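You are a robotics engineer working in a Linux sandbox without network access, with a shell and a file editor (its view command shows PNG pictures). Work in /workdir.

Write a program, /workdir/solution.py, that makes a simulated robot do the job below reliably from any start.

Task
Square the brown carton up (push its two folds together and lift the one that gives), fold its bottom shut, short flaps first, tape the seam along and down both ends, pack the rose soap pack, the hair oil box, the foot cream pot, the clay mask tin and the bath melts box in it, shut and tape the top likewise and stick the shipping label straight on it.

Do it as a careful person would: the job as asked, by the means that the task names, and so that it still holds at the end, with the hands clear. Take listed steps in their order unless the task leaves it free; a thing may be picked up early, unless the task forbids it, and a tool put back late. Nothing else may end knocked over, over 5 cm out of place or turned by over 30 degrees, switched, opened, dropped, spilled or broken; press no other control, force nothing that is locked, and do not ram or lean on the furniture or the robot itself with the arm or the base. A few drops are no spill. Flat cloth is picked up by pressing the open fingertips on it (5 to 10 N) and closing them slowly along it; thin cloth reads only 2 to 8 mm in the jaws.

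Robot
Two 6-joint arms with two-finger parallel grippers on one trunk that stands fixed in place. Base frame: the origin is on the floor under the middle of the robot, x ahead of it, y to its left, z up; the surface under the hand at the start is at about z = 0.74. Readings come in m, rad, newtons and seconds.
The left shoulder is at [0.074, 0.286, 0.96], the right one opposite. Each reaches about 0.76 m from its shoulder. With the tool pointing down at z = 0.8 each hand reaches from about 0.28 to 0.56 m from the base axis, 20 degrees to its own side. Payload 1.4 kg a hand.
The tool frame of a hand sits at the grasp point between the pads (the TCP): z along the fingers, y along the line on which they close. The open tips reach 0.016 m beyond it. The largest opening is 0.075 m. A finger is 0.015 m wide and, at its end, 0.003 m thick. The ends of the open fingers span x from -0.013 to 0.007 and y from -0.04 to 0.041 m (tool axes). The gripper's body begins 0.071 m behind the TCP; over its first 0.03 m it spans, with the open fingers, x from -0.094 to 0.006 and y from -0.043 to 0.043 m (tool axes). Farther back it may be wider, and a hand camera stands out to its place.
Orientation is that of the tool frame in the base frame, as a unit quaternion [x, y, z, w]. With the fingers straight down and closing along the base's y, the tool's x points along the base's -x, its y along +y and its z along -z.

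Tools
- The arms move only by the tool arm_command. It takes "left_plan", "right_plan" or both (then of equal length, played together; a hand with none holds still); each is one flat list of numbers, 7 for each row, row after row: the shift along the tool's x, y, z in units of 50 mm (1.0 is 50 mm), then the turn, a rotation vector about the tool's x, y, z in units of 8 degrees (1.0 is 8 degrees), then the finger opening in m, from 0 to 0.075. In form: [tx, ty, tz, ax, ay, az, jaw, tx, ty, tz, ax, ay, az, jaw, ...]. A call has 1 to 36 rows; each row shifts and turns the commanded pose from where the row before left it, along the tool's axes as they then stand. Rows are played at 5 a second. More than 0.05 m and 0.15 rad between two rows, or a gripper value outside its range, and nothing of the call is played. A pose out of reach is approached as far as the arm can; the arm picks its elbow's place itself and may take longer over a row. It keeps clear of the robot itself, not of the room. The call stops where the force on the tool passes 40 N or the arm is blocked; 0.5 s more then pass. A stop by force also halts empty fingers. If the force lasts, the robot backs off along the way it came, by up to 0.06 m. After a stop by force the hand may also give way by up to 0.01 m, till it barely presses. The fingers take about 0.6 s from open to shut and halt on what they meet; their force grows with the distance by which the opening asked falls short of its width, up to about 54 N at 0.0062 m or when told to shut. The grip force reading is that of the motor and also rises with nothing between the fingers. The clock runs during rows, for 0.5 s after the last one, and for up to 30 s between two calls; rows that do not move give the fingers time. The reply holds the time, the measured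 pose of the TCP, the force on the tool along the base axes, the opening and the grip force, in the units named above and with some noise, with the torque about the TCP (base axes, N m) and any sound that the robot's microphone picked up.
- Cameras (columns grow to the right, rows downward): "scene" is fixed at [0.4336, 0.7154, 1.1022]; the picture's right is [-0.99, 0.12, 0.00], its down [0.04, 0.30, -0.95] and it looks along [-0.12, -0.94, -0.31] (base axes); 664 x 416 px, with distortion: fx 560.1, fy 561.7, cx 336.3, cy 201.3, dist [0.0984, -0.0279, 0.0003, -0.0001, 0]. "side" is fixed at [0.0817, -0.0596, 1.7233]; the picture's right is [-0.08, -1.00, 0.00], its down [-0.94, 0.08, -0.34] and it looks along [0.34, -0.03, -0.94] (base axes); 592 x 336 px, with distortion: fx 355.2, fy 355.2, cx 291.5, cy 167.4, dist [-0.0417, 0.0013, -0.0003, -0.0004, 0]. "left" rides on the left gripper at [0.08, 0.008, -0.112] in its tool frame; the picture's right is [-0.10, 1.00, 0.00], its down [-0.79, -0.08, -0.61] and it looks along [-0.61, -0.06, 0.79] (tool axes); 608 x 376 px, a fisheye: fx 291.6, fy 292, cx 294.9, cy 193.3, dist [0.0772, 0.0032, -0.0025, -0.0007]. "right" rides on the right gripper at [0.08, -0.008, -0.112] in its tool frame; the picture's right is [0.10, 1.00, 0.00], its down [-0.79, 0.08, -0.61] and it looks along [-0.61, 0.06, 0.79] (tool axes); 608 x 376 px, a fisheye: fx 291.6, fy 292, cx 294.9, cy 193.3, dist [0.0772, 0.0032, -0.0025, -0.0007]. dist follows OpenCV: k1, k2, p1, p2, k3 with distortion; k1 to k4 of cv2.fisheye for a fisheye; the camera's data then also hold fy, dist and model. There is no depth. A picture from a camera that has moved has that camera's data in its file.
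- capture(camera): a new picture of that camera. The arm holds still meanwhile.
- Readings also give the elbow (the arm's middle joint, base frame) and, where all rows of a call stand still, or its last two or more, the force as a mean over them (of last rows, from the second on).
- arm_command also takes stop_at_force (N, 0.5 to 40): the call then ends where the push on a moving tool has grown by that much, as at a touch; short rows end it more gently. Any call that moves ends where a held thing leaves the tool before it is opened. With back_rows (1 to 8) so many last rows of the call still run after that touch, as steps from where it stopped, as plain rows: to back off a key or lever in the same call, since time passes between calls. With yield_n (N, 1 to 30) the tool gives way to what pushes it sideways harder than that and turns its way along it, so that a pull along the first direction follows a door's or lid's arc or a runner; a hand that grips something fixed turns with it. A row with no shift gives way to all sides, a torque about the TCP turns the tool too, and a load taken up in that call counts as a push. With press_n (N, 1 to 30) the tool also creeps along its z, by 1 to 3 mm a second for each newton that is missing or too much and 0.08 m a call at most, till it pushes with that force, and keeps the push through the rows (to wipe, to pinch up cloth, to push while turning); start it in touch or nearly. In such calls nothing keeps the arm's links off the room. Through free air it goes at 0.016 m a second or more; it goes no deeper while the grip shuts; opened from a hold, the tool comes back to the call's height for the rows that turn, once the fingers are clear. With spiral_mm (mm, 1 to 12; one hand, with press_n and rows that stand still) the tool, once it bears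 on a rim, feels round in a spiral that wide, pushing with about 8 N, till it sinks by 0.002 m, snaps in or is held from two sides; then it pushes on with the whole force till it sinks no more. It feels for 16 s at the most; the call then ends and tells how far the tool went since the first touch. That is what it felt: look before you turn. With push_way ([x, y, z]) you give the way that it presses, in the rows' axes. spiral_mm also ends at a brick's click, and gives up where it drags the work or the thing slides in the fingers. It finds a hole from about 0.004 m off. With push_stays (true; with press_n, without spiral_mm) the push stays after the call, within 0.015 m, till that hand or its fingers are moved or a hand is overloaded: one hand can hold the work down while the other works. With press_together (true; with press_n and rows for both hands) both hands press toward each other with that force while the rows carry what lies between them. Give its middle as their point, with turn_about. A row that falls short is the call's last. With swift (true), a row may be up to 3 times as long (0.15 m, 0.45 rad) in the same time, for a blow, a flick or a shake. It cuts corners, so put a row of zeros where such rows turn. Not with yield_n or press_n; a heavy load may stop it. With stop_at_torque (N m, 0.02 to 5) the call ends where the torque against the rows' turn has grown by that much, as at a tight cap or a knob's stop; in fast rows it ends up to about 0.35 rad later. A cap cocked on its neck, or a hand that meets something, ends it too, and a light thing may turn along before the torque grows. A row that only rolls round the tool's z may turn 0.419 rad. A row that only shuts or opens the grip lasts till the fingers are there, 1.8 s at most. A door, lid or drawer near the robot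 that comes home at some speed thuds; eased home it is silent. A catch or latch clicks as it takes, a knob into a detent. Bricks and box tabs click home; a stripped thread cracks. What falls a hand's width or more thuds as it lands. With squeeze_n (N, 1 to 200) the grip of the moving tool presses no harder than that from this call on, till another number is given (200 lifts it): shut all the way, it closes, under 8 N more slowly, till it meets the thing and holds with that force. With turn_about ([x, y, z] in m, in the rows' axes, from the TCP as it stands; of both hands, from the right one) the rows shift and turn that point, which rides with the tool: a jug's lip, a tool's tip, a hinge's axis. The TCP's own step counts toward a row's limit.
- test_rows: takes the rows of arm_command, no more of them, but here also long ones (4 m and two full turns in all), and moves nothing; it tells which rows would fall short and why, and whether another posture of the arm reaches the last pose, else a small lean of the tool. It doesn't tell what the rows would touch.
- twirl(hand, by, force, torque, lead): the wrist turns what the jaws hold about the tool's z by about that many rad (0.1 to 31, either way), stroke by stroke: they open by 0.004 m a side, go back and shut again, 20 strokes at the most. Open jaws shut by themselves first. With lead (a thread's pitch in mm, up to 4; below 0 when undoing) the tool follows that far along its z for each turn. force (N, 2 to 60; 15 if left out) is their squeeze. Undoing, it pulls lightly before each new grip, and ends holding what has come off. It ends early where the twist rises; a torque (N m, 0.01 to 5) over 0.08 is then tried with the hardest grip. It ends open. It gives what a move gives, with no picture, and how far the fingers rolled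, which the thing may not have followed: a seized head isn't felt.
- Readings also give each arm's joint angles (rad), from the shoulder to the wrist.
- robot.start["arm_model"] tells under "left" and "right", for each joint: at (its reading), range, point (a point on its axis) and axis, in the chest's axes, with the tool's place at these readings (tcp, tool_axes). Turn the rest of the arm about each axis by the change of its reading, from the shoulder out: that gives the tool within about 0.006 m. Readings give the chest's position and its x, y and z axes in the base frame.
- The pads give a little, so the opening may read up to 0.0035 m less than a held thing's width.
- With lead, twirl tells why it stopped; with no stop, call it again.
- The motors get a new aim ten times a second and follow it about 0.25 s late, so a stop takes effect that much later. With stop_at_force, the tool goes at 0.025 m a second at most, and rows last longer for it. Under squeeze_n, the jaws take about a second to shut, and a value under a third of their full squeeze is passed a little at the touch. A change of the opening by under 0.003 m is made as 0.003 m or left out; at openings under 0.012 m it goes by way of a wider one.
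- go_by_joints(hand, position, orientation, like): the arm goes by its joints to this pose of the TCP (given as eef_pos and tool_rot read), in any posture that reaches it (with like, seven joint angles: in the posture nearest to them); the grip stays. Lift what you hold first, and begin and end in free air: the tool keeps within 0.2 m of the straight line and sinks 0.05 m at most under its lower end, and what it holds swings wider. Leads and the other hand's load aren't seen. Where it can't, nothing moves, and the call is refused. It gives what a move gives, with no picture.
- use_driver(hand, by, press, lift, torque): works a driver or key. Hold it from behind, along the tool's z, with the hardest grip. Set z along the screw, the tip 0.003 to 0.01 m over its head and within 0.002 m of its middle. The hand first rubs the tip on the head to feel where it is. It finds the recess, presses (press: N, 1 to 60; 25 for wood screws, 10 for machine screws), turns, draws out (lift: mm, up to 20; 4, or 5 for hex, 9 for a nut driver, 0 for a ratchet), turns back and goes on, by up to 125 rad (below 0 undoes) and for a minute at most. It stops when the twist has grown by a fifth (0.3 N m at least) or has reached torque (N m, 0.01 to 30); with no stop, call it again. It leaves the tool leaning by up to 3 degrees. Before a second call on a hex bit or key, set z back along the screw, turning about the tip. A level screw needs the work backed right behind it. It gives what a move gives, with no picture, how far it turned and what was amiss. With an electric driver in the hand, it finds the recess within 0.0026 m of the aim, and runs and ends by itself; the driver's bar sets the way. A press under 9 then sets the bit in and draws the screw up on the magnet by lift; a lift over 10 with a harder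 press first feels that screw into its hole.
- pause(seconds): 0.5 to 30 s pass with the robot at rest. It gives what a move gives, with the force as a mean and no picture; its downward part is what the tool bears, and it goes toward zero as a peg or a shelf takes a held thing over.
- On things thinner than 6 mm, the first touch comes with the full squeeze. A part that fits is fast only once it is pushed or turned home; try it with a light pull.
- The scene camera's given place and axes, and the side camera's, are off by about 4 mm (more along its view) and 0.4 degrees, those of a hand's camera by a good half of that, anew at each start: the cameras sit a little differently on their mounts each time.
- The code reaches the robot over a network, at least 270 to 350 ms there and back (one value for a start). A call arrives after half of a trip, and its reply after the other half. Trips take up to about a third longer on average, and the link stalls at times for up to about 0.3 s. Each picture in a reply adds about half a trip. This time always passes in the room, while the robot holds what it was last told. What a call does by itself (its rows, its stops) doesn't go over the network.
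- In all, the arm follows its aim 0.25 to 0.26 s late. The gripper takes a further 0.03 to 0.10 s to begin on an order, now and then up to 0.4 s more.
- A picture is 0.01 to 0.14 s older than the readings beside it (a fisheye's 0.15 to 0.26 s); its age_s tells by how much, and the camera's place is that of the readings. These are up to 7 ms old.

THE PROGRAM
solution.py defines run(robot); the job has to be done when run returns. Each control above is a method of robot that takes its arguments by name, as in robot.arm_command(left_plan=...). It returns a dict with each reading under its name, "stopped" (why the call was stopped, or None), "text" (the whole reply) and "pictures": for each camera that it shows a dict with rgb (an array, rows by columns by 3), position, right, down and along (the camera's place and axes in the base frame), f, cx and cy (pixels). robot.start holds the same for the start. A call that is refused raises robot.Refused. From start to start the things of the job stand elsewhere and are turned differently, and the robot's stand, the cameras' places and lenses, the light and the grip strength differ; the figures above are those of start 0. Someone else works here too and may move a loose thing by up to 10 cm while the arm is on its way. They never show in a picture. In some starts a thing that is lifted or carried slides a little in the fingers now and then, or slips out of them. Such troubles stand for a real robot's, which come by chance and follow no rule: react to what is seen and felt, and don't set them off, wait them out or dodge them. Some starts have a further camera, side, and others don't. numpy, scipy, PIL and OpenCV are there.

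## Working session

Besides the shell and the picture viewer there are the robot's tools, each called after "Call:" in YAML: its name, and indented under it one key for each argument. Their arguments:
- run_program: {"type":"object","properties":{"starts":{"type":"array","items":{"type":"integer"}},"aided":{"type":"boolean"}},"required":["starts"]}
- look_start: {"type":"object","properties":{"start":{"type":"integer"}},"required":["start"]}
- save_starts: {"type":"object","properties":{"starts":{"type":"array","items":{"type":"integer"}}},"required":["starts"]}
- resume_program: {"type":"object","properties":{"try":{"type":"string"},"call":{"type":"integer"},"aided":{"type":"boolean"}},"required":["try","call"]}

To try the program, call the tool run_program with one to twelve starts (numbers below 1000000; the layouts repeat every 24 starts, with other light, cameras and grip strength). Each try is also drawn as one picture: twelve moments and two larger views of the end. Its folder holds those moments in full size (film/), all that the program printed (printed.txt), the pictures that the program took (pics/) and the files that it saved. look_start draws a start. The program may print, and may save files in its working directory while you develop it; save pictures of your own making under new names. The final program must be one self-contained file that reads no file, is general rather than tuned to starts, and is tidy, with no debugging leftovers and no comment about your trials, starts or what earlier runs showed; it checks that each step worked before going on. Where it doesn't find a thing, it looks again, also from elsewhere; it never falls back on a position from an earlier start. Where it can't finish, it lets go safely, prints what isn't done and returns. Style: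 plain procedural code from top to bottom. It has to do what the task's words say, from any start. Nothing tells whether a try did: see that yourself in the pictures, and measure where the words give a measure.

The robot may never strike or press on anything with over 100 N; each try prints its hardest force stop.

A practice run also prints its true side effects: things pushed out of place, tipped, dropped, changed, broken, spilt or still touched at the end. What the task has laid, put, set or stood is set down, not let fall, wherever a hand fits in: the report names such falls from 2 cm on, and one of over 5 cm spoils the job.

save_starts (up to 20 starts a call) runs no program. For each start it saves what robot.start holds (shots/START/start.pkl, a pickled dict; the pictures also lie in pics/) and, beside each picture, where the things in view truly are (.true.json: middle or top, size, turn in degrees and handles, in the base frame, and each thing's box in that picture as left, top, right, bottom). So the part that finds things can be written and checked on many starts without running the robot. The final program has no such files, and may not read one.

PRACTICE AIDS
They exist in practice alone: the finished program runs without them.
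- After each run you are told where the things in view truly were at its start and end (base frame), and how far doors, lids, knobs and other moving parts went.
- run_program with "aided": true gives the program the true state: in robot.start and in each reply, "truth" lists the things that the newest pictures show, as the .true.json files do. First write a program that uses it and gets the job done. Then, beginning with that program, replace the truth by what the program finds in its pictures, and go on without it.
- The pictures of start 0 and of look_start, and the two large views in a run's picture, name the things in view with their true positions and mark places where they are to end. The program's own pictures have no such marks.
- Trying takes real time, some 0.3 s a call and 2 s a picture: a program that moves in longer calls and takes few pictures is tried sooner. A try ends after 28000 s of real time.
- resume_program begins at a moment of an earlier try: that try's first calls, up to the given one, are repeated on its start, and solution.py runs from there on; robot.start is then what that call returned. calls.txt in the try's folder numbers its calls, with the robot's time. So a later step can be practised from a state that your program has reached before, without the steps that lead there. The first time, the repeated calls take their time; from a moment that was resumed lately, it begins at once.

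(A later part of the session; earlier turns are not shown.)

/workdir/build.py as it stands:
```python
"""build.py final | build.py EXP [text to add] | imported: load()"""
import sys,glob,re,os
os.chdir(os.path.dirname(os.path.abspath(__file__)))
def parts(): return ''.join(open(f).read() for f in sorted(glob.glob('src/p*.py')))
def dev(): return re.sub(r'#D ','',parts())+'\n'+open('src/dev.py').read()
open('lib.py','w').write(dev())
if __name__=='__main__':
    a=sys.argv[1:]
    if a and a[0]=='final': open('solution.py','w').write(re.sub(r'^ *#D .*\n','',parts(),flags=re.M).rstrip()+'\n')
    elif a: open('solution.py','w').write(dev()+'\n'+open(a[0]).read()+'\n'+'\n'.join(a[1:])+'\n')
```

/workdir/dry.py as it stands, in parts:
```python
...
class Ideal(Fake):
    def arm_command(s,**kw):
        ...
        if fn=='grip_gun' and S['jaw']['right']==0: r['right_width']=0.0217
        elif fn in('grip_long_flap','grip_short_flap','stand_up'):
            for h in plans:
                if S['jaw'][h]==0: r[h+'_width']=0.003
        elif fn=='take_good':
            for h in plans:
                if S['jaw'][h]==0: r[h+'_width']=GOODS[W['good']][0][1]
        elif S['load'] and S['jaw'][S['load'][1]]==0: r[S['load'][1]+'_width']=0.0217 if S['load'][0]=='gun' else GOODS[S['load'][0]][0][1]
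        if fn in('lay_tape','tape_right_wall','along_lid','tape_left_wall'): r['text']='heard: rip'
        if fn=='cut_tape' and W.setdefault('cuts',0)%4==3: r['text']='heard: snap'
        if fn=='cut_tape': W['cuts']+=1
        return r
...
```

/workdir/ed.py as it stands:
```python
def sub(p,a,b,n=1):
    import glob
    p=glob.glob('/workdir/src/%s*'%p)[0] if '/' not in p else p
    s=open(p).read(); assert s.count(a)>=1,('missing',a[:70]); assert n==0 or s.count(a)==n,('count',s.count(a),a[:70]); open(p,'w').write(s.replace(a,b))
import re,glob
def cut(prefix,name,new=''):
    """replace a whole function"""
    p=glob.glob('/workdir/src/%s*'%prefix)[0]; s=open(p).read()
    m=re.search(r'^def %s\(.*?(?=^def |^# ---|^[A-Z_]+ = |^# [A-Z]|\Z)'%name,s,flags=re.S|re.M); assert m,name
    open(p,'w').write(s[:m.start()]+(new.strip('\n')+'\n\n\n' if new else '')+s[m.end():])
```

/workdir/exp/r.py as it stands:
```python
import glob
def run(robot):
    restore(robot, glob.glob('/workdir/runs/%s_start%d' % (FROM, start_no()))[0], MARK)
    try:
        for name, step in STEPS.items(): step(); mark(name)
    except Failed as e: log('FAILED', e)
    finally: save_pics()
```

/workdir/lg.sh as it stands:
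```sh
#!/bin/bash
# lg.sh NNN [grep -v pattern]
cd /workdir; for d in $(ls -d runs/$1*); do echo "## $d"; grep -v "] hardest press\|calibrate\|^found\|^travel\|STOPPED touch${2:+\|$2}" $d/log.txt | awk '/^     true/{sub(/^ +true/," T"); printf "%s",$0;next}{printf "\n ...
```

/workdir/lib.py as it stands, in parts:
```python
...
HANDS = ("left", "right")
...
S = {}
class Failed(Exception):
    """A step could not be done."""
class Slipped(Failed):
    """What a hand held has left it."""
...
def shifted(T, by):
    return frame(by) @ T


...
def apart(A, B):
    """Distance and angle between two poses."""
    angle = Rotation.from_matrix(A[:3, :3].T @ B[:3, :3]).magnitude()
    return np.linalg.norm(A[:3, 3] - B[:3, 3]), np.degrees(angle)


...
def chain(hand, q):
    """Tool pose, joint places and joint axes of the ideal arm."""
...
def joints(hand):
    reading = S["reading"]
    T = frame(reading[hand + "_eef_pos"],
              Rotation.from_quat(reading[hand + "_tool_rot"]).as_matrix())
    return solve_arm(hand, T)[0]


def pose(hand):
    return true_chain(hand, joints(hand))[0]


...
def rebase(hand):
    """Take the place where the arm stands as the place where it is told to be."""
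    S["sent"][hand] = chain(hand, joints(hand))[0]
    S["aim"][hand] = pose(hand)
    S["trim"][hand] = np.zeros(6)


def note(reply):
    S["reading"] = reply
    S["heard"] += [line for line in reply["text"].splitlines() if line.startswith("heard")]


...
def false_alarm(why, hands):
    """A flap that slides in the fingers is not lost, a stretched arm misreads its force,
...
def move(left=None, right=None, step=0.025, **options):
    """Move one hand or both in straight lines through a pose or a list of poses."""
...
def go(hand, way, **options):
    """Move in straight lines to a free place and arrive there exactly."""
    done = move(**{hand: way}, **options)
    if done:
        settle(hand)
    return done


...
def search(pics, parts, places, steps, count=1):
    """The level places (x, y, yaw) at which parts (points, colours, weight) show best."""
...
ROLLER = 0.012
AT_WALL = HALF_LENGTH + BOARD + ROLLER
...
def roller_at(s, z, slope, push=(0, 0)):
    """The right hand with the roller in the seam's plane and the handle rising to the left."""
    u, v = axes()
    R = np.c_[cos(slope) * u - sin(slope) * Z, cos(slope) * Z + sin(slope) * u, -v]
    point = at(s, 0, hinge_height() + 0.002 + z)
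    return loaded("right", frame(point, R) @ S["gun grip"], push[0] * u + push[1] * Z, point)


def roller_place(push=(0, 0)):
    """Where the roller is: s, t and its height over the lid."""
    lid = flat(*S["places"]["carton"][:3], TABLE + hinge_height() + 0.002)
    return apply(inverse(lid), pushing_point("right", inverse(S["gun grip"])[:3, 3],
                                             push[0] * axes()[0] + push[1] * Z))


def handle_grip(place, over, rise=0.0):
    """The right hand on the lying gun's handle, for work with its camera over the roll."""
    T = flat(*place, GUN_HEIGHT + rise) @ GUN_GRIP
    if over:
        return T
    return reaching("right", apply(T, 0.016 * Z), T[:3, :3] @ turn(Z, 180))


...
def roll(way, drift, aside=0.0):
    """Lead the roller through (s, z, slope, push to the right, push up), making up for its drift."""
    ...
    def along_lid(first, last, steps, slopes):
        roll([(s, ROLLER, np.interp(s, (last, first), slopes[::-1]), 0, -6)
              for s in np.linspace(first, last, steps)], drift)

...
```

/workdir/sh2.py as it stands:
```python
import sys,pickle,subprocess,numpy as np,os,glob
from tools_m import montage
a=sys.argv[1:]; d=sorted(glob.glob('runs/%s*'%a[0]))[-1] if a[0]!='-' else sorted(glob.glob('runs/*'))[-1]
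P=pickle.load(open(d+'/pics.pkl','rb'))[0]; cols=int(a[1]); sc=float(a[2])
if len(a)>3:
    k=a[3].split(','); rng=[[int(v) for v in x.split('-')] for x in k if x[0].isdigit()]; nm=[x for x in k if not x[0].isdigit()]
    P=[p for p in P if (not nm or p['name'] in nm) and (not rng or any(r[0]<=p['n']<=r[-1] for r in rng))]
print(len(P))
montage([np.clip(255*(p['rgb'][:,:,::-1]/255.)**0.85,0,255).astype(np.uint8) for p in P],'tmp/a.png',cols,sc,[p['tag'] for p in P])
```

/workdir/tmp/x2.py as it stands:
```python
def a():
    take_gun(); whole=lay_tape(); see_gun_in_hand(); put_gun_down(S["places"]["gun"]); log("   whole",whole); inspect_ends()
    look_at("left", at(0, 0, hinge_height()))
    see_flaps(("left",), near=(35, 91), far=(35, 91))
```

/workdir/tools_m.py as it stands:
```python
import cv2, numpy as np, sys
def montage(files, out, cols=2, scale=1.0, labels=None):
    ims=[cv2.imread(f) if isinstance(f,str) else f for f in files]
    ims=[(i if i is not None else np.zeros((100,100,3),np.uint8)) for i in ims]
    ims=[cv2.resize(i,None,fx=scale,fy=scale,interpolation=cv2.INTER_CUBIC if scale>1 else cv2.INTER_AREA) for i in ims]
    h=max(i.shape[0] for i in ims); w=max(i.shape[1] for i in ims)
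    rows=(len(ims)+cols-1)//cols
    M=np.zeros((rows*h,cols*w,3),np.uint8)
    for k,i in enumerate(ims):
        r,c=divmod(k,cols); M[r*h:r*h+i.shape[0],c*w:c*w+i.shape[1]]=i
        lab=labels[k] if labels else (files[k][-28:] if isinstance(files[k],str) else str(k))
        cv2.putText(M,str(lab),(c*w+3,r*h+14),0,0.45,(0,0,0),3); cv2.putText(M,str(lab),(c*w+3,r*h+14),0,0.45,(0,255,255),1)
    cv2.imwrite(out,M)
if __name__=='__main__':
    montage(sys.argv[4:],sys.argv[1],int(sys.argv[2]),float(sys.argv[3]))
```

```bash
cd /workdir && python3 - <<'E'
from ed import sub,cut
cut('p3_','rebase','''def rebase(hand):
    """Take the place where the arm stands as the place where it should be."""
    S["aim"][hand] = pose(hand)
    S["trim"][hand] = np.zeros(6)
''')
cut('p3_','after_stop','''def stand_still(hand):
    """Tell an arm to be just where it is, so that it is known what it has been told."""
    reading = S["reading"]
    S["sent"][hand] = chain(hand, joints(hand))[0]
    with contextlib.suppress(S["robot"].Refused):
        note(S["robot"].go_by_joints(hand=hand, position=reading[hand + "_eef_pos"],
                                     orientation=reading[hand + "_tool_rot"],
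                                     like=reading[hand + "_joint angles"]))


def after_stop(moving):
    """A stop makes both arms give up their aims. One that was at rest takes its own up again."""
    for hand in HANDS:
        stand_still(hand)
    for hand in HANDS:
        if hand not in moving and apart(S["aim"][hand], pose(hand))[0] > 0.005:
            goal, S["aim"][hand] = S["aim"][hand], pose(hand)
            move(**{hand: goal})
''')
sub('p3_','''        if not why and "out of reach" not in S["reading"]["text"]:
            done += len(poses)
        elif false_alarm(why, paths) and alarms < (3 if why else 10):
            alarms += 1
            row = int(re.search(r"row (\\d+)", (why or S["reading"]["text"]) + " row 1")[1])
            done += max(1, min(len(poses) - 1, row - bool(why)))
            if why:
                after_stop(paths)
            else:
                S["sent"].update({hand: chain(hand, joints(hand))[0] for hand in paths})
        else:
            for hand in paths:
                rebase(hand)
            if why:
                after_stop(paths)
            if "left the tool" in why:
                raise Slipped("a thing has slipped from the fingers")
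            return False
    return True
''','''        if not why and "out of reach" not in S["reading"]["text"]:
            done += len(poses)
            continue
        alarms += 1
        goes_on = false_alarm(why, paths) and alarms <= (3 if why else 10)
        row = int(re.search(r"row (\\d+)", (why or S["reading"]["text"]) + " row 1")[1])
        done += max(1, min(len(poses) - 1, row - bool(why)))
        if not goes_on:
            for hand in paths:
                rebase(hand)
        if why:
            after_stop(paths)
        else:
            for hand in paths:
                stand_still(hand)
        if not goes_on:
            if "left the tool" in why:
                raise Slipped("a thing has slipped from the fingers")
            return False
    return True
''')
sub('p3_','''        rebase(hand)
        S["mount"][hand]''','''        rebase(hand)
        S["sent"][hand] = chain(hand, joints(hand))[0]
        S["mount"][hand]''')
sub('p3_','''        if room.min() < -0.25:
            for each in ways:
                rebase(each)
''','''        if room.min() < -0.25:
            S["aim"].update(starts)
''')
sub('p3_','''    dense = {hand: [] for hand in ways}
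''','''    dense, starts = {hand: [] for hand in ways}, dict(S["aim"])
''')
sub('p9d','''        go("right", handle_grip(S["places"]["gun"], over))
''','''        T = handle_grip(S["places"]["gun"], over)
        go("right", [shifted(T, -0.05 * T[:3, 2]), T], step=0.015)
''')
E
grep -n "rebase(" src/*.py; cat tmp/fake.py | head -50
```

```text
src/p3_motion.py:29:def rebase(hand):
src/p3_motion.py:99:                rebase(hand)
src/p3_motion.py:185:        rebase(hand)
src/p3_motion.py:290:        rebase(hand)
import numpy as np, pickle
from scipy.spatial.transform import Rotation
class Fake:
    class Refused(Exception): pass
    def __init__(s,n):
        s.start=pickle.load(open('/workdir/shots/%d/start.pkl'%n,'rb')); s.r=dict(s.start); s.r.update(stopped=None,text=''); s.rows=0
    def arm_command(s,**kw):
        s.r=dict(s.r)
        for h in('left','right'):
            if h+'_plan' in kw:
                p=np.array(s.r[h+'_eef_pos']); R=Rotation.from_quat(s.r[h+'_tool_rot']); P=np.reshape(kw[h+'_plan'],(-1,7))
                for row in P:
                    assert np.linalg.norm(row[:3])<=1 and np.linalg.norm(row[3:6])*8<=8.59,row
                    p=p+R.apply(row[:3]*0.05); R=R*Rotation.from_rotvec(row[3:6]*8,degrees=True)
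                s.r[h+'_eef_pos']=p; s.r[h+'_tool_rot']=R.as_quat(); s.r[h+'_width']=row[6]
        s.r['t']+=len(P)*0.2+0.9; return s.r
    def pause(s,seconds): return s.r
    def capture(s,camera): return s.start
```

```bash
cd /workdir && echo "    def go_by_joints(s,**kw): return s.r" >> tmp/fake.py; python3 build.py exp/r.py "FROM='095';MARK='ready5';STEPS=dict(a=lambda:a())" "$(cat tmp/x2.py)"
```

```text
(no output)
```

Call:
resume_program:
  try: "095_start21"
  call: 268
  aided: true

```text
start 21: the program ran to its end; ended at 714 s after 104 calls; force stops 0; side effects: order carton is still touched; order carton back bottom is still touched; order gun is still touched; picture: runs/107_start21/film.png
truly, at the start (base frame, m): brown carton middle [0.425, -0.055, 0.742], turned -90.0 degrees; rose soap pack middle [0.282, 0.244, 0.754], turned -91.0 degrees; brown carton inside top [0.383, -0.055, 0.818], turned -90.0 degrees; hair oil box middle [0.371, 0.323, 0.757], turned -178.0 degrees; foot cream pot middle [0.379, 0.224, 0.759], turned 116.0 degrees; clay mask tin middle [0.375, 0.123, 0.754], turned 92.0 degrees; bath melts box middle [0.611, 0.04, 0.758], turned -162.0 degrees; shipping label middle [0.54, 0.215, 0.815], turned -90.0 degrees; brown carton left bottom flap middle [0.343, -0.025, 0.748], turned to 0.0 degrees (shut 90.0, open 0.0); brown carton front bottom flap middle [0.339, -0.055, 0.742], turned to 0.0 degrees (shut 90.0, open 0.0); purple face cloth middle [0.352, 0.485, 0.768], its own corners [[0.375, 0.597, 0.743], [0.41, 0.48, 0.745], [0.318, 0.37, 0.743], [0.416, 0.502, 0.786]], 21% lying open; brown carton back bottom flap middle [0.339, -0.205, 0.751], turned to 0.0 degrees (shut 90.0, open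 0.0); brown carton left wall middle [0.425, -0.025, 0.748], turned to 2.0 degrees (shut 90.0, open 0.0); brown carton right bottom flap middle [0.343, -0.235, 0.744], turned to -0.0 degrees (shut 90.0, open 0.0); brown carton back wall middle [0.425, -0.205, 0.751], turned to 178.0 degrees (shut 90.0, open 0.0); brown carton left top flap middle [0.507, -0.025, 0.748], turned to 0.0 degrees (shut 90.0, open 0.0)
truly, at the end (base frame, m): brown carton middle [0.202, 0.031, 0.858], turned -67.0 degrees; rose soap pack middle [0.282, 0.244, 0.754], turned -91.0 degrees; brown carton inside top [0.271, 0.061, 0.904], turned -67.0 degrees; hair oil box middle [0.371, 0.323, 0.757], turned -178.0 degrees; foot cream pot middle [0.379, 0.224, 0.759], turned 116.0 degrees; clay mask tin middle [0.374, 0.126, 0.754], turned 91.0 degrees; bath melts box middle [0.611, 0.04, 0.758], turned -162.0 degrees; shipping label middle [0.54, 0.215, 0.815], turned -90.0 degrees; teal tape gun middle [0.305, -0.068, 0.997], turned -53.0 degrees; brown carton right wall middle [0.315, -0.04, 0.863], turned to 88.4 degrees (shut 90.0, open 0.0); brown carton right bottom flap middle [0.299, -0.004, 0.908], turned to 88.2 degrees (shut 90.0, open 0.0); brown carton front bottom flap middle [0.227, 0.042, 0.931], turned to 52.5 degrees (shut 90.0, open 0.0); brown carton back bottom flap middle [0.315, 0.075, 0.937], turned to 49.1 degrees (shut 90.0, open 0.0); brown carton right top flap middle [0.319, -0.039, 0.781], turned to 0.0 degrees (shut 90.0, open 0.0); brown carton back wall middle [0.345, 0.087, 0.865], turned to 91.6 degrees (shut 90.0, open 0.0); brown carton left bottom flap middle [0.244, 0.122, 0.906], turned to 88.3 degrees (shut 90.0, open 0.0)
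truly, parts that move: brown carton left bottom flap turns from 90 (shut) to 0 (open) degrees: 0 at the start, 0 to 90 on the way, 88.3 at the end; brown carton front bottom flap turns from 90 (shut) to 0 (open) degrees: 0 at the start, 0 to 90.3 on the way, 52.5 at the end; brown carton back bottom flap turns from 90 (shut) to 0 (open) degrees: 0 at the start, 0 to 90.3 on the way, 49.1 at the end; brown carton left wall turns from 90 (shut) to 0 (open) degrees: 2 at the start, 2 to 90.5 on the way, 90.1 at the end; brown carton right bottom flap turns from 90 (shut) to 0 (open) degrees: -0 at the start, -0 to 90 on the way, 88.2 at the end; brown carton back wall turns from 90 (shut) to 0 (open) degrees: 178 at the start, 89.5 to 178 on the way, 91.6 at the end; brown carton left top flap turns from 90 (shut) to 0 (open) degrees: 0 at the start, 0 to 0 on the way, -0 at the end; brown carton right wall turns from 90 (shut) to 0 (open) degrees: 89.7 at the start, 88.3 to 90.5 on the way, 88.4 at the end
```

```bash
cd /workdir; N=150 W=170 ./lg.sh 107
```

```text
## runs/107_start21

 seen gun [ 0.609 -0.335 40.956] 0.63 err 139 52 yaw -0.0
 in hand [ 0.001 -0. -0.001 0.603 0.5 -1.308] 0.62
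 [289] roll 128 -56 97 0 0 at 126 1 -57 dr 1 -1 0 F 4 1 -3 r 0
 [290] roll 122 -56 97 0 0 at 124 0 -57 dr 0 -1 1 F 4 1 -3 r 0
 [291] roll 120 -56 97 -3 0 at 119 1 -54 dr 0 -1 0 F 8 0 -3 r 0
 [292] roll 120 -56 97 -5.5 0 at 119 1 -54 dr 0 -2 -1 F 7 -1 -2 r 0
 [293] roll 120 -44 97 -5.5 0 at 116 2 -43 dr 0 -3 -2 F 4 0 -7 r 0
 [294] roll 120 -32 97 -5.5 0 at 116 -2 -33 dr 0 -2 -1 F 6 1 -6 r 1
 [295] roll 120 -19 97 -5.5 0 at 114 1 -19 dr 0 -2 -2 F 5 0 -6 r 2
 [296] roll 120 -8 97 -5.5 0 at 112 -1 -7 dr 0 -2 -2 F 6 -1 -6 r 2
 [297] roll 120 -8 97 -3 0 at 118 -1 -7 dr 0 -1 -3 F 6 1 -2 r 3
 wall is off by -2.2
 [298] roll 120 1 96 -2 0 at 119 4 2 dr 0 -3 -3 F 2 -1 -6 r 3
 [299] roll 116 13 94 0 0 at 121 1 14 dr -2 -4 -4 F 0 1 -7 r 3
 [300] roll 116 13 94 0 0 at 117 -3 11 dr -2 -3 -2 F 4 3 -2 r 3
 [301] roll 106 15 92 0 0 at 109 0 14 dr -4 -2 -2 F 4 1 -1 r 3
 [302] roll 100 12 90 0 -6 at 117 -13 0 dr -10 4 -2 F 3 1 -3 r 3
 [303] roll 86 12 88 0 -6 at 114 -7 3 dr -15 7 -2 F 7 2 -2 r 3
 [304] roll 73 12 86 0 -6 at 108 -2 7 dr -15 9 -2 F 8 1 -2 r 3
 [305] roll 60 12 84 0 -6 at 103 0 11 dr -15 8 -2 F 10 1 -1 r 3
 [306] roll 46 12 82 0 -6 at 96 1 15 dr -15 8 -2 F 10 2 -1 r 3
 [307] roll 33 12 80 0 -6 at 89 -1 19 dr -15 8 -2 F 11 1 0 r 3
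 [308] roll 20 12 78 0 -6 at 82 -1 24 dr -15 8 -2 F 11 3 -1 r 3
[308] half t=616 | l 319 -93 915 F -2 4 31 w50.3 | r 401 -182 1122 F 9 -7 -1 w22.3 T ('left ', -122, 2) ('back ', -13, 78) 
holder [(0.025, 33, array([ -0.02, 0.8 , 0.6 , -50. ])), (0.025, 24, array([-0.02, 0.8 , 1.4 , 0. ])), (0.025, 15, array([ -0.02, 1.3 , 1. , -25. ]))]
 [312] roll 10 12 74 0 -6 at -19 -15 -11 dr -9 14 -2 F 1 2 -2 r 5
 [313] roll 0 12 69 0 -6 at -20 -13 -13 dr -3 15 -2 F -1 -1 -2 r 5
 [314] roll -9 12 65 0 -6 at -25 -10 -14 dr 3 15 -2 F 1 0 -2 r 5
 [315] roll -18 12 61 0 -6 at -29 -6 -13 dr 9 15 -2 F 0 0 -3 r 5
 [316] roll -27 12 57 0 -6 at -34 -1 -11 dr 12 15 -2 F 0 0 -2 r 5
 [317] roll -37 12 53 0 -6 at -41 3 -10 dr 14 13 -2 F 0 0 -2 r 5
 [318] roll -46 12 49 0 -6 at -49 5 -10 dr 15 10 -2 F 2 -1 -5 r 5
 [319] roll -56 12 45 0 -6 at -53 4 -8 dr 13 8 -2 F 1 0 -3 r 5
 [320] roll -66 12 41 0 -6 at -64 3 -6 dr 12 6 -2 F 2 0 -4 r 5
 [321] roll -75 12 37 0 -6 at -76 5 -6 dr 12 3 -2 F 4 -1 -4 r 5
 [322] roll -85 12 33 0 -6 at -83 1 -5 dr 11 2 -2 F 5 -2 -5 r 5
== end5 at call 322 t=642 T ('left ', -310, 40) ('right', -96, 39) bB=51 fB=51 lB=87 rB=87
 held 6 [ 8. -0. 10.] [ 1. -0. 1.] T ('left ', -311, 41) ('right', -98, 40) bB=51 fB=51 lB=87 rB=87
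 held 12 [ 9. -4. 22.] [-5. 4. -1.] T ('left ', -311, 41) ('right', -98, 40) bB=51 fB=51 lB=87 rB=87
 held 18 [15. -5. 34.] [-1. 2. 1.] T ('right', -98, 40) ('back ', -204, 117) bB=51 fB=51 lB=87 rB=87
 held 24 [20. -8. 45.] [-5. 4. -0.] T ('right', -98, 40) ('back ', -204, 117) bB=53 fB=51 lB=87 rB=87
 held 24 [16. -9. 46.] [-5. 5. 0.] T ('right', -98, 40) ('back ', -204, 117) bB=53 fB=51 lB=87 rB=87
 [338] roll -92 12 33 0 -6 at -88 -1 -4 dr 9 3 -2 F 6 -1 -6 r 5
 [339] roll -100 12 33 0 -5 at -97 1 -3 dr 7 2 -2 F 5 -2 -5 r 5
 [340] roll -124 10 33 0 0 at -120 5 9 dr 4 0 -1 F 4 -1 -6 r 5
 [341] roll -124 10 33 0 0 at -121 1 11 dr 2 -1 -2 F 4 -2 -6 r 5
 [342] roll -124 -14 33 0 0 at -114 -2 -4 dr -4 0 -8 F 1 1 2 r 5
 [343] roll -124 -14 33 0 0 at -116 -3 -4 dr -9 2 -14 F 5 0 -2 r 5
 [344] roll -124 -14 33 0 0 at -115 -4 -4 dr -15 4 -15 F 4 0 2 r 5
 [345] roll -120 -14 33 3 0 at -111 -4 -4 dr -15 7 -15 F 1 0 -2 r 5
 wall is off by 9.1
 [346] heard: snap
 [346] roll -120 -14 33 5.5 0 at -97 -11 1 dr -15 13 -15 F -3 1 -3 r 5
 [347] roll -120 -22 33 5.5 0 at -97 -4 -5 dr -15 15 -15 F 1 -2 -2 r 5
 [348] roll -120 -30 33 5.5 0 at -97 -1 -12 dr -15 15 -15 F 0 -1 -1 r 5
 [349] roll -120 -43 33 5.5 0 at -92 -4 -16 dr -15 15 -15 F -1 0 2 r 5
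 [350] roll -120 -56 33 5.5 0 at -86 -7 -17 dr -15 15 -15 F 0 1 5 r 5
 wall is off by 34.5
 [351] roll -124 -40 33 0 0 at -116 -3 -28 dr -15 12 -15 F -1 0 0 r 5
 [352] roll -124 -40 33 0 0 at -117 -5 -28 dr -15 10 -15 F 0 3 2 r 5
 [353] roll -124 -40 33 0 0 at -117 -7 -27 dr -15 9 -15 F -1 5 1 r 5
 [354] roll -120 -40 33 7 0 at -93 -20 -19 dr -15 15 -15 F -3 0 -3 r 5
 [355] roll -120 -48 33 7 0 at -90 -17 -24 dr -15 15 -15 F -1 -1 -1 r 5
 [356] roll -120 -59 33 7 0 at -85 -18 -24 dr -15 15 -15 F -1 0 3 r 5
 wall is off by 36.0
 [357] roll -124 -40 33 0 0 at -120 11 -36 dr -15 13 -15 F -3 -1 0 r 5
 [358] roll -124 -40 33 0 0 at -122 12 -36 dr -15 11 -15 F 1 2 -2 r 5
 [359] roll -124 -40 33 0 0 at -125 11 -36 dr -15 9 -15 F 1 2 -1 r 5
 [360] roll -120 -40 33 7 0 at -94 -7 -21 dr -15 15 -15 F -1 2 -3 r 5
 [361] roll -120 -48 33 7 0 at -89 -6 -25 dr -15 15 -15 F 0 -2 -1 r 5
 [362] roll -120 -59 33 7 0 at -90 -2 -34 dr -15 15 -15 F 1 0 0 r 5
 [363] roll -120 -52 36 4 0 at -101 -2 -40 dr -15 15 -15 F -1 2 -2 r 5
 [364] roll -120 -52 44 4 0 at -102 -1 -49 dr -15 15 -15 F -2 2 -4 r 5
 [365] roll -120 -52 50 4 0 at -100 1 -51 dr -15 14 -15 F -1 -1 -6 r 5
 [366] roll -120 -52 55 4 0 at -101 3 -53 dr -15 13 -15 F -2 1 -5 r 5
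 [367] roll -120 -52 60 4 0 at -98 0 -55 dr -15 13 -13 F 0 1 -7 r 5
 [368] roll -120 -52 65 4 0 at -97 1 -56 dr -15 12 -11 F 0 0 -7 r 5 T ('right', -181, 26) ('back ', -273, 118) bB=51 fB=52 lB=88 rB=88
 [370] roll -132 -46 45 0 0 at -147 10 -57 dr -9 6 -5 F 2 -2 -5 r 5
 [371] roll -132 -46 45 0 0 at -141 6 -50 dr -4 2 -3 F -3 3 -4 r 5
 [372] roll -132 -46 45 0 0 at -134 2 -47 dr -3 1 -2 F -2 1 -3 r 5
 UNREACHABLE left [41. 67. 13. 64. 59. 10.] -0.26
FAILED a place is out of reach of the left arm
```

```bash
cd /workdir && python3 - <<'E'
from ed import sub,cut
sub('p9d','''            roll([(AT_WALL - 0.004, 0.013, 94, 0, 0), (AT_WALL - 0.014, 0.015, 92, 0, 0)], drift)
''','''            roll([(AT_WALL - 0.002, 0.016, 94, 0, 0), (0.086, 0.017, 90, 0, 0), (0.086, ROLLER, 90, 0, -3)], drift)
''')
sub('p9d','''    def along_lid(first, last, steps, slopes):
        roll([(s, ROLLER, np.interp(s, (last, first), slopes[::-1]), 0, -6)
              for s in np.linspace(first, last, steps)], drift)

    drift''','''    drift''')
sub('p9d','''def lay_tape():''','''def roll_on_lid(places, slopes, drift):
    for s, slope in zip(places, np.linspace(*slopes, len(places))):
        roll([(s, ROLLER, slope, 0, -6)], drift)
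        if roller_place((0, -6))[2] < 0:
            move(right=roller_at(s, 0.06, slope))
            raise Failed("the roller has run off the lid")


def lay_tape():''')
sub('p9d','''along_lid(0.1, 0.02, 7, (90, 78))''','''roll_on_lid(np.linspace(0.086, 0.02, 6), (89, 78), drift)''')
sub('p9d','''along_lid(0.01, -0.085, 11, (74, slope))''','''roll_on_lid(np.linspace(0.01, -0.085, 10), (74, slope), drift)''')
E
sed -i "s/'along_lid'/'roll_on_lid'/" dry.py; python3 build.py exp/r.py "FROM='095';MARK='ready5';STEPS=dict(a=lambda:a())" "$(cat tmp/x2.py)"
```

```text
(no output)
```

Call:
resume_program:
  try: "095_start21"
  call: 268
  aided: true

```text
start 21: the program ran to its end; ended at 748 s after 108 calls; force stops 0; side effects: none; picture: runs/108_start21/film.png
truly, at the start (base frame, m): brown carton middle [0.425, -0.055, 0.742], turned -90.0 degrees; rose soap pack middle [0.282, 0.244, 0.754], turned -91.0 degrees; brown carton inside top [0.383, -0.055, 0.818], turned -90.0 degrees; hair oil box middle [0.371, 0.323, 0.757], turned -178.0 degrees; foot cream pot middle [0.379, 0.224, 0.759], turned 116.0 degrees; clay mask tin middle [0.375, 0.123, 0.754], turned 92.0 degrees; bath melts box middle [0.611, 0.04, 0.758], turned -162.0 degrees; shipping label middle [0.54, 0.215, 0.815], turned -90.0 degrees; brown carton left bottom flap middle [0.343, -0.025, 0.748], turned to 0.0 degrees (shut 90.0, open 0.0); brown carton front bottom flap middle [0.339, -0.055, 0.742], turned to 0.0 degrees (shut 90.0, open 0.0); purple face cloth middle [0.352, 0.485, 0.768], its own corners [[0.375, 0.597, 0.743], [0.41, 0.48, 0.745], [0.318, 0.37, 0.743], [0.416, 0.502, 0.786]], 21% lying open; brown carton back bottom flap middle [0.339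, -0.205, 0.751], turned to 0.0 degrees (shut 90.0, open 0.0); brown carton left wall middle [0.425, -0.025, 0.748], turned to 2.0 degrees (shut 90.0, open 0.0); brown carton right bottom flap middle [0.343, -0.235, 0.744], turned to -0.0 degrees (shut 90.0, open 0.0); brown carton back wall middle [0.425, -0.205, 0.751], turned to 178.0 degrees (shut 90.0, open 0.0); brown carton left top flap middle [0.507, -0.025, 0.748], turned to 0.0 degrees (shut 90.0, open 0.0)
truly, at the end (base frame, m): brown carton middle [0.315, -0.211, 0.864], turned -53.0 degrees; rose soap pack middle [0.282, 0.244, 0.754], turned -91.0 degrees; brown carton inside top [0.377, -0.165, 0.906], turned -53.0 degrees; hair oil box middle [0.371, 0.323, 0.757], turned -178.0 degrees; foot cream pot middle [0.379, 0.224, 0.759], turned 116.0 degrees; clay mask tin middle [0.374, 0.126, 0.754], turned 91.0 degrees; bath melts box middle [0.611, 0.04, 0.758], turned -162.0 degrees; shipping label middle [0.54, 0.215, 0.815], turned -90.0 degrees; brown carton left bottom flap middle [0.336, -0.113, 0.908], turned to 90.0 degrees (shut 90.0, open 0.0); brown carton front bottom flap middle [0.346, -0.188, 0.912], turned to 90.2 degrees (shut 90.0, open 0.0); brown carton back bottom flap middle [0.411, -0.147, 0.912], turned to 90.3 degrees (shut 90.0, open 0.0); brown carton left wall middle [0.315, -0.082, 0.864], turned to 87.4 degrees (shut 90.0, open 0.0); brown carton right bottom flap middle [0.421, -0.221, 0.908], turned to 90.0 degrees (shut 90.0, open 0.0); brown carton back wall middle [0.442, -0.124, 0.864], turned to 92.6 degrees (shut 90.0, open 0.0); brown carton left top flap middle [0.315, -0.082, 0.782], turned to -0.0 degrees (shut 90.0, open 0.0); brown carton right wall middle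 [0.443, -0.253, 0.864], turned to 87.4 degrees (shut 90.0, open 0.0)
truly, parts that move: brown carton left bottom flap turns from 90 (shut) to 0 (open) degrees: 0 at the start, 0 to 90 on the way, 90 at the end; brown carton front bottom flap turns from 90 (shut) to 0 (open) degrees: 0 at the start, 0 to 90.3 on the way, 90.2 at the end; brown carton back bottom flap turns from 90 (shut) to 0 (open) degrees: 0 at the start, 0 to 90.3 on the way, 90.3 at the end; brown carton left wall turns from 90 (shut) to 0 (open) degrees: 2 at the start, 2 to 87.5 on the way, 87.4 at the end; brown carton right bottom flap turns from 90 (shut) to 0 (open) degrees: -0 at the start, -0 to 90 on the way, 90 at the end; brown carton back wall turns from 90 (shut) to 0 (open) degrees: 178 at the start, 92.6 to 178 on the way, 92.6 at the end; brown carton left top flap turns from 90 (shut) to 0 (open) degrees: 0 at the start, 0 to 0 on the way, -0 at the end; brown carton right wall turns from 90 (shut) to 0 (open) degrees: 87.4 at the start, 87.4 to 87.4 on the way, 87.4 at the end
```

```bash
cd /workdir; N=150 W=170 ./lg.sh 108 | tail -n +12
```

```text
 [295] roll 120 -8 97 -5.5 0 at 112 0 -8 dr 0 -1 0 F 5 0 -7 r 2
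 [296] roll 120 -8 97 -3 0 at 119 0 -6 dr 0 -1 -2 F 1 0 -7 r 3
 wall is off by -1.5
 [297] roll 120 1 96 -2 0 at 119 3 2 dr 0 -3 -2 F 2 -1 -7 r 3
 [298] roll 118 16 94 0 0 at 115 -3 15 dr 2 -1 -1 F 1 0 -6 r 3
 [299] roll 86 17 90 0 0 at 86 -1 16 dr 2 0 -1 F 2 2 -2 r 3
 [300] roll 86 12 90 0 -3 at 89 2 15 dr 0 -2 -1 F 0 -1 6 r 4
 [301] roll 86 12 89 0 -6 at 89 4 16 dr -2 -4 -1 F 1 0 7 r 4
 [302] roll 72 12 86 0 -6 at 80 4 16 dr -6 -6 -1 F 2 2 3 r 5
 [303] roll 59 12 84 0 -6 at 63 2 16 dr -8 -7 -1 F 2 2 4 r 6
 [304] roll 46 12 82 0 -6 at 46 0 16 dr -8 -7 -1 F 2 2 2 r 7
 [305] roll 33 12 80 0 -6 at 32 0 16 dr -8 -7 -1 F 2 0 4 r 7
 [306] roll 20 12 78 0 -6 at 18 0 16 dr -6 -7 -1 F 1 2 4 r 8
[306] half t=614 | l 318 -90 911 F -1 0 25 w50.3 | r 379 -168 1124 F 2 0 4 w21.8 T ('left ', -105, 1) ('back ', 6, 78) 
holder [(0.025, 33, array([ -0.02, 0.8 , 0.6 , -50. ])), (0.025, 24, array([-0.02, 0.8 , 1.4 , 0. ])), (0.025, 15, array([ -0.02, 1.3 , 1. , -25. ]))]
 [310] roll 10 12 74 0 -6 at 5 1 16 dr -3 -8 -1 F 0 1 5 r 9
 [311] roll 0 12 69 0 -6 at -5 0 16 dr -1 -8 -1 F 1 1 5 r 10
 [312] roll -11 12 64 0 -6 at -12 -1 16 dr 0 -7 -1 F 1 0 4 r 10
 [313] roll -21 12 60 0 -6 at -18 -2 15 dr -2 -6 -1 F 1 0 4 r 10
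 [314] roll -32 12 55 0 -6 at -29 -3 15 dr -4 -4 -1 F -1 1 6 r 11
 [315] roll -42 12 51 0 -6 at -40 -4 15 dr -6 -1 -1 F 1 0 4 r 12
 [316] roll -53 12 46 0 -6 at -53 -4 15 dr -6 1 -1 F 2 -2 2 r 12
 [317] roll -63 12 42 0 -6 at -64 -3 14 dr -6 3 -1 F 2 -2 2 r 13
 [318] roll -74 12 37 0 -6 at -76 -2 14 dr -5 5 -1 F 3 -1 1 r 14
 [319] roll -85 12 33 0 -6 at -84 0 14 dr -6 5 -1 F 4 -2 1 r 14
== end5 at call 319 t=640 T ('left ', -105, 1) ('back ', 6, 78) 
 held 6 [ 1. 3. -1.] [1. 0. 9.] T ('left ', -105, 0) ('back ', 5, 77) 
 held 12 [ 1. 3. -1.] [-3. 3. 13.] T ('left ', -105, 0) ('back ', 5, 77) 
 held 18 [ 2. 4. -1.] [-2. 2. 20.] T ('left ', -105, 0) ('back ', 5, 77) 
 held 24 [4. 4. 1.] [ 1. -1. 25.] T ('left ', -105, 0) ('back ', 5, 77) 
 held 24 [3. 2. 3.] [-3. 2. 24.] T ('left ', -105, 0) ('back ', 5, 77) 
 [335] roll -92 12 33 0 -6 at -94 1 14 dr -5 4 -1 F 4 0 2 r 15
 [336] roll -100 12 33 0 -5 at -101 1 14 dr -4 4 -1 F 3 0 0 r 15
 [337] roll -124 10 33 0 0 at -131 6 9 dr 0 0 0 F 3 -1 -6 r 15
 [338] roll -124 10 33 0 0 at -125 1 10 dr 0 0 0 F -3 2 -5 r 15
 [339] roll -124 -14 33 0 0 at -124 -1 -12 dr 0 0 -2 F 0 0 -2 r 15
 [340] roll -120 -14 33 3 0 at -118 1 -13 dr 0 0 -2 F -7 1 -4 r 16
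 wall is off by 2.1
 [341] roll -120 -14 33 5.5 0 at -120 2 -16 dr 0 -1 -1 F -10 1 -4 r 17
 [342] roll -120 -22 33 5.5 0 at -121 1 -22 dr 0 -2 -1 F -5 -1 -3 r 17
 [343] roll -120 -30 33 5.5 0 at -121 1 -30 dr 0 -2 -2 F -5 -1 -1 r 17
 [344] roll -120 -43 33 5.5 0 at -121 1 -42 dr 0 -3 -2 F -5 0 -2 r 18
 [345] roll -120 -56 33 5.5 0 at -122 0 -56 dr 0 -3 -3 F -5 -1 -2 r 18
 [346] roll -120 -52 36 4 0 at -121 1 -52 dr 0 -4 -2 F -5 0 -6 r 18
 [347] roll -120 -52 44 4 0 at -120 1 -51 dr 0 -4 -3 F -6 2 -4 r 18
 [348] heard: snap
 [348] roll -120 -52 50 4 0 at -121 0 -51 dr 0 -5 -4 F -8 1 -1 r 18 T ('left ', -107, 0) ('back ', 3, 77) 
 [350] roll -132 -46 45 0 0 at -135 -3 -47 dr 1 -3 -3 F 3 -2 -6 r 18
 in hand [ 0.002 -0. 0.001 0.312 -0.335 -1.443] 0.62
[364] laid t=714 | l 239 413 1031 F 1 -1 0 w9.9 | r 442 -438 761 F 1 -1 3 w21.8
 whole True
choose right view [0.06 0.03 0.4 ] ease 0.029
choose left viewing [ 0. 0. 35.] ease 0.028
 seen [ 0.379 -0.166 -53.241 88.685 88.327 86.24 89.068 86.9 ] 0.67 err 1 2 yaw -0.2 sh 87
== a5 at call 376 t=746 
```

```bash
cd /workdir && python3 tmp/ends2.py 108_start21; N=400 W=200 ./lg.sh 095_start23 | sed -n '/== 2 at/,$p' | head -70
```

```text
== 2 at call 125 t=309 square the carton up
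choose left gripping [25. 35.] ease 0.028
 seen [ 0.534 -0.227 -108.374 92.561] 0.77 err 1 3 yaw 0.6 sh 92
 [135] STOPPED stopped in row 2 (left hand): the held thing left the tool; the commanded pose is now the measured o
[138] pinch t=337 | l 459 -151 926 F 1 -1 0 w3.4 | r 244 -419 1022 F 0 1 -1 w0.0 T [0.521, -0.223, 0.749] -109.0 tilt 7 sh 91 bB=-14
 UNREACHABLE left [38. 61. 14. 52. 66. -7.] -0.07
part 1
[140] hanging t=343 | l 521 -122 1034 F -2 1 -1 w3.1 | r 244 -419 1022 F 1 -1 1 w0.0 T [0.401, -0.265, 0.977] -53.0 tilt 107 sh 90 bB=-2
[143] down t=347 | l 505 -145 978 F 3 -2 8 w3.2 | r 244 -419 1022 F 0 -1 1 w0.0 T [0.396, -0.271, 0.905] -54.0 tilt 101 sh 90 bB=6
 seen [ 0.462 -0.219 -54.4 91.411 2.931 -4.111 -4.741 1.957] 0.30 err 5 6 yaw -1.4 sh 90 bB=6
 searched [ 0.457 -0.223 -52.801 90.893 8.573 -5.091 -11.585 5.481] 0.31 err 0 3 yaw 0.2 sh 90 bB=6
choose right viewing [ 0. 0. 35.] ease 0.027
 seen [ 0.465 -0.216 -54.001 88.684 5.896 -6.777 0.51 6.143] 0.39 err 0 -1 yaw -0.0 sh 89
 searched [ 0.465 -0.216 -54.001 88.684 5.896 -6.777 0.51 6.143] 0.39 err 0 -1 yaw -0.0 sh 89
choose right viewing [ 0. 0. 35.] ease 0.027
 seen [ 0.465 -0.216 -54.038 88.623 6.579 -6.778 0.264 9.088] 0.41 err 0 -1 yaw -0.0 sh 89
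 searched [ 0.465 -0.216 -54.038 88.623 6.579 -6.778 0.264 9.088] 0.41 err 0 -1 yaw -0.0 sh 89
 seen [ 0.467 -0.212 -51.918 87.925 0.433 -7.896 -0.455 9.313] 0.56 err 2 2 yaw 2.1 sh 88
[166] begun t=382 | l 507 -141 974 F -1 2 3 w3.1 | r 519 -286 960 F 4 0 4 w2.5 T [0.404, -0.263, 0.871] -54.0 tilt 90 sh 91 rB=26
[171] bent t=394 | l 239 417 1029 F 2 0 1 w30.1 | r 500 -263 940 F -2 1 5 w2.5 T [0.401, -0.262, 0.866] -53.0 tilt 90 sh 91 rB=56
 seen [ 0.464 -0.217 -50.825 90.285 2.245 28.324 0.01 0.229] 0.72 err 3 2 yaw 1.2 sh 90 rB=30
 seen [ 0.464 -0.217 -51.409 90.223 -0.498 29.986 -1.046 1.054] 0.76 err 2 2 yaw 0.6 sh 90 rB=30
[188] bent t=417 | l 239 416 1028 F 0 -1 0 w30.1 | r 427 -174 940 F -2 0 4 w2.5 T [0.406, -0.271, 0.864] -53.0 tilt 90 sh 90 lB=54 rB=30
 seen [ 0.462 -0.215 -50.367 90.08 1.44 30.427 -1.049 33.528] 0.69 err 1 2 yaw 1.6 sh 89 lB=29 rB=30
 seen [ 0.464 -0.214 -51.382 90.774 -2.979 29.851 -0.422 29.135] 0.65 err 4 4 yaw 0.6 sh 89 lB=29 rB=30
[205] deep t=445 | l 423 -159 902 F -4 3 2 w0.0 | r 522 -247 910 F -4 5 18 w0.0 T [0.42, -0.249, 0.864] -54.0 tilt 91 sh 92 bB=-2 lB=117 rB=107
 seen [ 0.469 -0.208 -55.521 93.594 0.197 64.545 -4.369 69.713] 0.69 err -1 0 yaw -0.5 sh 92 lB=71 rB=65
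== 3 at call 212 t=459 fold the short bottom flaps
 seen [ 0.468 -0.206 -55.7 93.693 3.058 66.102 -1.457 70.861] 0.69 err -2 1 yaw -0.7 sh 92 lB=71 rB=65
 [223] STOPPED stopped in row 2 (right hand): the force on the tool passed its limit at 50 N (the readings are from
 [225] STOPPED stopped in row 4 (right hand): the force on the tool passed its limit at 47 N (the readings are from
[226] chord t=483 | l 489 -77 957 F 1 4 2 w2.5 | r 431 -178 988 F -1 -1 17 w0.2 T [0.414, -0.24, 0.864] -54.0 tilt 90 sh 88 bB=-6 fB=5 lB=71 rB=64
 UNREACHABLE right [ 6. 40. 44. 87. 72. -6.] -0.03
 seen [ 0.487 -0.197 -65.015 96.582 2.702 90. 91.674 88.795] 0.31 err -85 -77 yaw 11.0 sh 92 bB=-13 bT=3 lB=70 rB=64
 searched [ 0.486 -0.172 -55.975 104.825 2.65 89.46 91.644 89.121] 0.39 err -85 -52 yaw 20.0 sh 92 bB=-13 bT=3 lB=70 rB=64
choose left viewing [ 0. 0. 35.] ease 0.025
 seen [ 0.491 -0.2 -60.607 96.391 -1.143 90.298 91.815 89.448] 0.20 err -84 -101 yaw 14.4 sh 88 bB=-28 bT=3 fB=2 lB=70 rB=63
 searched [ 0.496 -0.124 -5.839 90.159 1.169 89.287 88.281 90.53 ] 0.24 err -78 -25 yaw 69.2 sh 88 bB=-28 bT=3 fB=2 lB=70 rB=63
choose left viewing [ 0. 0. 35.] ease 0.022
 seen [ 0.492 -0.205 -59.667 98.767 -1.74 91.82 91.91 90.085] 0.19 err -74 -108 yaw 10.3 sh 88 bB=-24 bT=3 fB=3 lB=70 rB=63
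 searched [ 0.501 -0.135 20.118 86.156 6.982 90.063 90.258 89.396] 0.19 err -65 -38 yaw -89.9 sh 88 bB=-24 bT=3 fB=3 lB=70 rB=63
TROUBLE [247] the carton is not seen T [0.492, -0.121, 0.759] -69.0 tilt 9 sh 88 bB=-24 bT=3 lB=70 rB=63
 seen [ 0.48 -0.198 -55.507 90.362 17.294 -46.592 69.06 -28.83 ] 0.22 err -85 -102 yaw 13.5 sh 87 bB=-23 lB=70 rB=63
 searched [ 0.512 -0.113 -41.268 96.084 44.575 82.992 -44.551 50.164] 0.24 err -52 -17 yaw 27.7 sh 87 bB=-23 lB=70 rB=63
choose left viewing [ 0. 0. 35.] ease 0.028
choose right viewing [ 0. 0. 35.] ease 0.027
 seen [ 0.474 -0.201 -60.077 95.913 8.492 -9.937 19.34 9.554] 0.13 err -91 -105 yaw 8.9 sh 87 bB=-23 bT=3 lB=70 rB=63
 searched [ 0.496 -0.119 -125.139 87.992 25.99 -12.661 91. 2.323] 0.22 err -69 -23 yaw -56.1 sh 87 bB=-23 bT=3 lB=70 rB=63
choose left viewing [ 0. 0. 35.] ease 0.022
choose right viewing [ 0. 0. 35.] ease 0.027
 seen [ 0.467 -0.207 -54.847 92.204 17.944 -6.872 -15.115 -26.911] 0.13 err -98 -111 yaw 14.2 sh 87 bB=-23 lB=70 rB=63
 searched [ 0.495 -0.12 53.803 87.261 -47.434 54.454 26.833 68.22 ] 0.18 err -70 -24 yaw -57.2 sh 87 bB=-23 lB=70 rB=63
```

View /workdir/tmp/a.png

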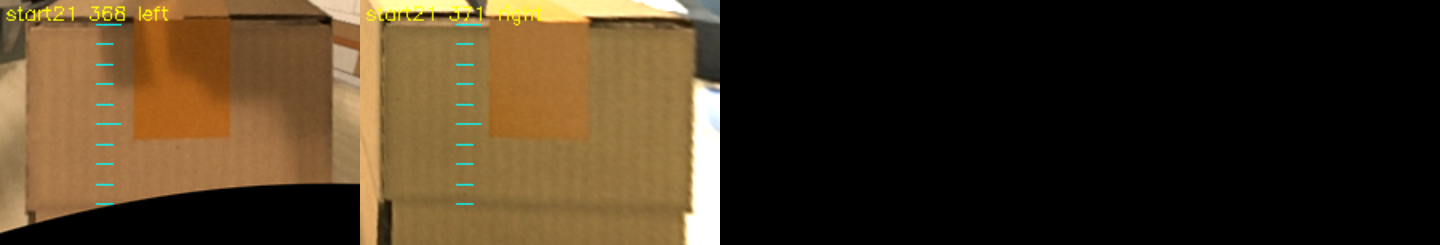

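```bash
cd /workdir && python3 sh2.py 095_start23 4 0.55 left,right,scene,side,212-232; cat src/p9b_stand.py; sed -n 212,232p runs/095_start23/calls.txt
```

```text
4
# ------------------------------------------------------- standing the carton up

def flap_grip(hinge, yaw, rise, slant=35, s=-0.04, reach=0.053, back=0.0):
    """The left hand, from the left, on a long flap that rises by some degrees from pointing at the robot."""
    u, v, _ = turn(Z, yaw).T
    along = sin(rise) * Z - cos(rise) * v
    z = cos(slant) * u - sin(slant) * along
    return frame(hinge + s * u + reach * along - back * z, pointing(z, -along))


def work_place(best_x, elbow_room=0.0):
    """A free place for the standing carton, near to where both hands reach it best."""
    places = grid(np.arange(0.33, 0.5, 0.01), np.arange(-0.24 if elbow_room else -0.22, -0.08, 0.01), [-66, -62, -58, -54, -50])
    floor = grid(np.linspace(-0.11, 0.11, 9), np.linspace(-0.08, 0.08, 7), [TABLE + 0.02], [0])
    balls = put(flat(*places.T), floor)
    crowding = np.maximum(0.025 - block_gap(balls, all_but("carton")), 0)
    overhang = np.maximum(S["edge"] - balls[..., 0].min(1) - 0.02, 0)
    cramped = np.maximum(-0.04 - apply(inverse(flat(*places.T)), arm_base("left"))[:, 1], 0)
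    cost = (((places - [best_x, -0.17, -58]) / [0.04, 0.08, 8]) ** 2).sum(1)
    cost += (crowding / 0.008) ** 2 + (overhang / 0.008) ** 2 + (cramped / 0.02) ** 2
    goods = [b for name in GOODS for b in S["things"].get(name, [])]
    cost += (np.maximum(elbow_room - block_gap(balls, goods), 0) / 0.025) ** 2
    return places[np.argmin(cost)]


def astray():
    return np.linalg.norm((S["places"]["carton"][:3] - S["work place"]) * [1, 1, 0.004]) > 0.04


def stand_up(x, y, yaw):
    """Take the lying carton by its upper flap, let it hang from that and set it down."""
    S["work place"], how = np.array([x, y, yaw]), []

    def grip_at(rise, slant, drop=0.0, back=0.0):
        shear = S["places"]["carton"][3]
        height = 0.005 + 0.15 * sin(shear) - drop * 0.053 * sin(rise)
        return flap_grip(at(0.15 * cos(shear), -HALF_HEIGHT, height), S["places"]["carton"][2],
                         rise, slant, back=back)

    def gripping(*way):
        return [grip_at(*way, 1, 0.09), grip_at(*way, 1), grip_at(*way)]

    def hovers():
        how[:] = choose("left", gripping, grid([25, 32, 40], [35, 28, 42]), 0.07, ("carton",), 0.012)[0]
        return {"left": grip_at(*how, 1, 0.09)}

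    park("right")
    approach(hovers, 0.07)
    rise, slant = how
    go("left", grip_at(*how, 1))
    for opening, drop in ((0.04, 0.5), (0.012, 0)):
        S["jaw"]["left"] = opening
        move(left=grip_at(*how, drop), step=0.006)
    grip("left", 0.0)
    #D show("pinch"); tru()
    first, shear = S["places"]["carton"][2:]
    start = at(0.15 * cos(shear), -HALF_HEIGHT, 0.005 + 0.15 * sin(shear))
    end = apply(flat(x, y, yaw, TABLE), [0.075 * cos(shear), HALF_WIDTH + BOARD / 2, hinge_height()])

    def lift(part):
        high = (1 - part) * at(0.15 * cos(shear), 0, hinge_height() + 0.074) + part * (end + 0.074 * Z)
        return [flap_grip(start + (high - start) * k + 0.02 * sin(180 * k) * Z,
                          first + (yaw - first) * part * k, rise + (110 - rise) * k, slant)
                for k in np.linspace(0.125, 1, 8)]

    part = next((part for part in (0, 0.35, 0.7)
                 if joints_for("left", np.array(lift(part)))[1].min() > 0.08), 1)
    move(left=lift(part), step=0.02)
    #D log("part", part); show("hanging"); tru()
    move(left=flap_grip(end + 0.06 * Z, yaw, 110, slant), step=0.02)
    move(left=[flap_grip(end + 0.03 * Z, yaw, 103, slant), flap_grip(end + 0.01 * Z, yaw, 95, slant),
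               flap_grip(end, yaw, 90, slant)], step=0.012)
    #D show("down"); tru()
    expect(standing, x, y, yaw, shear, 0, 0, 0, 0)
    see_carton("left")


def let_flap_go():
    grip("left", 0.03)
    slide("left", -0.08 * S["aim"]["left"][:3, 2])


212 460.6 s capture
213 466.6 s arm_command
214 466.8 s capture
215 467.3 s capture
216 467.7 s capture
217 469.8 s arm_command
218 471.1 s arm_command
219 472.5 s arm_command
220 473.7 s arm_command
221 477.3 s arm_command
222 478.5 s arm_command
223 479.7 s arm_command
224 480.7 s arm_command
225 482.2 s arm_command
226 483.2 s arm_command
227 483.5 s capture
228 486.3 s arm_command
229 488.1 s arm_command
230 489.5 s arm_command
231 493.5 s arm_command
232 494.8 s arm_command
```

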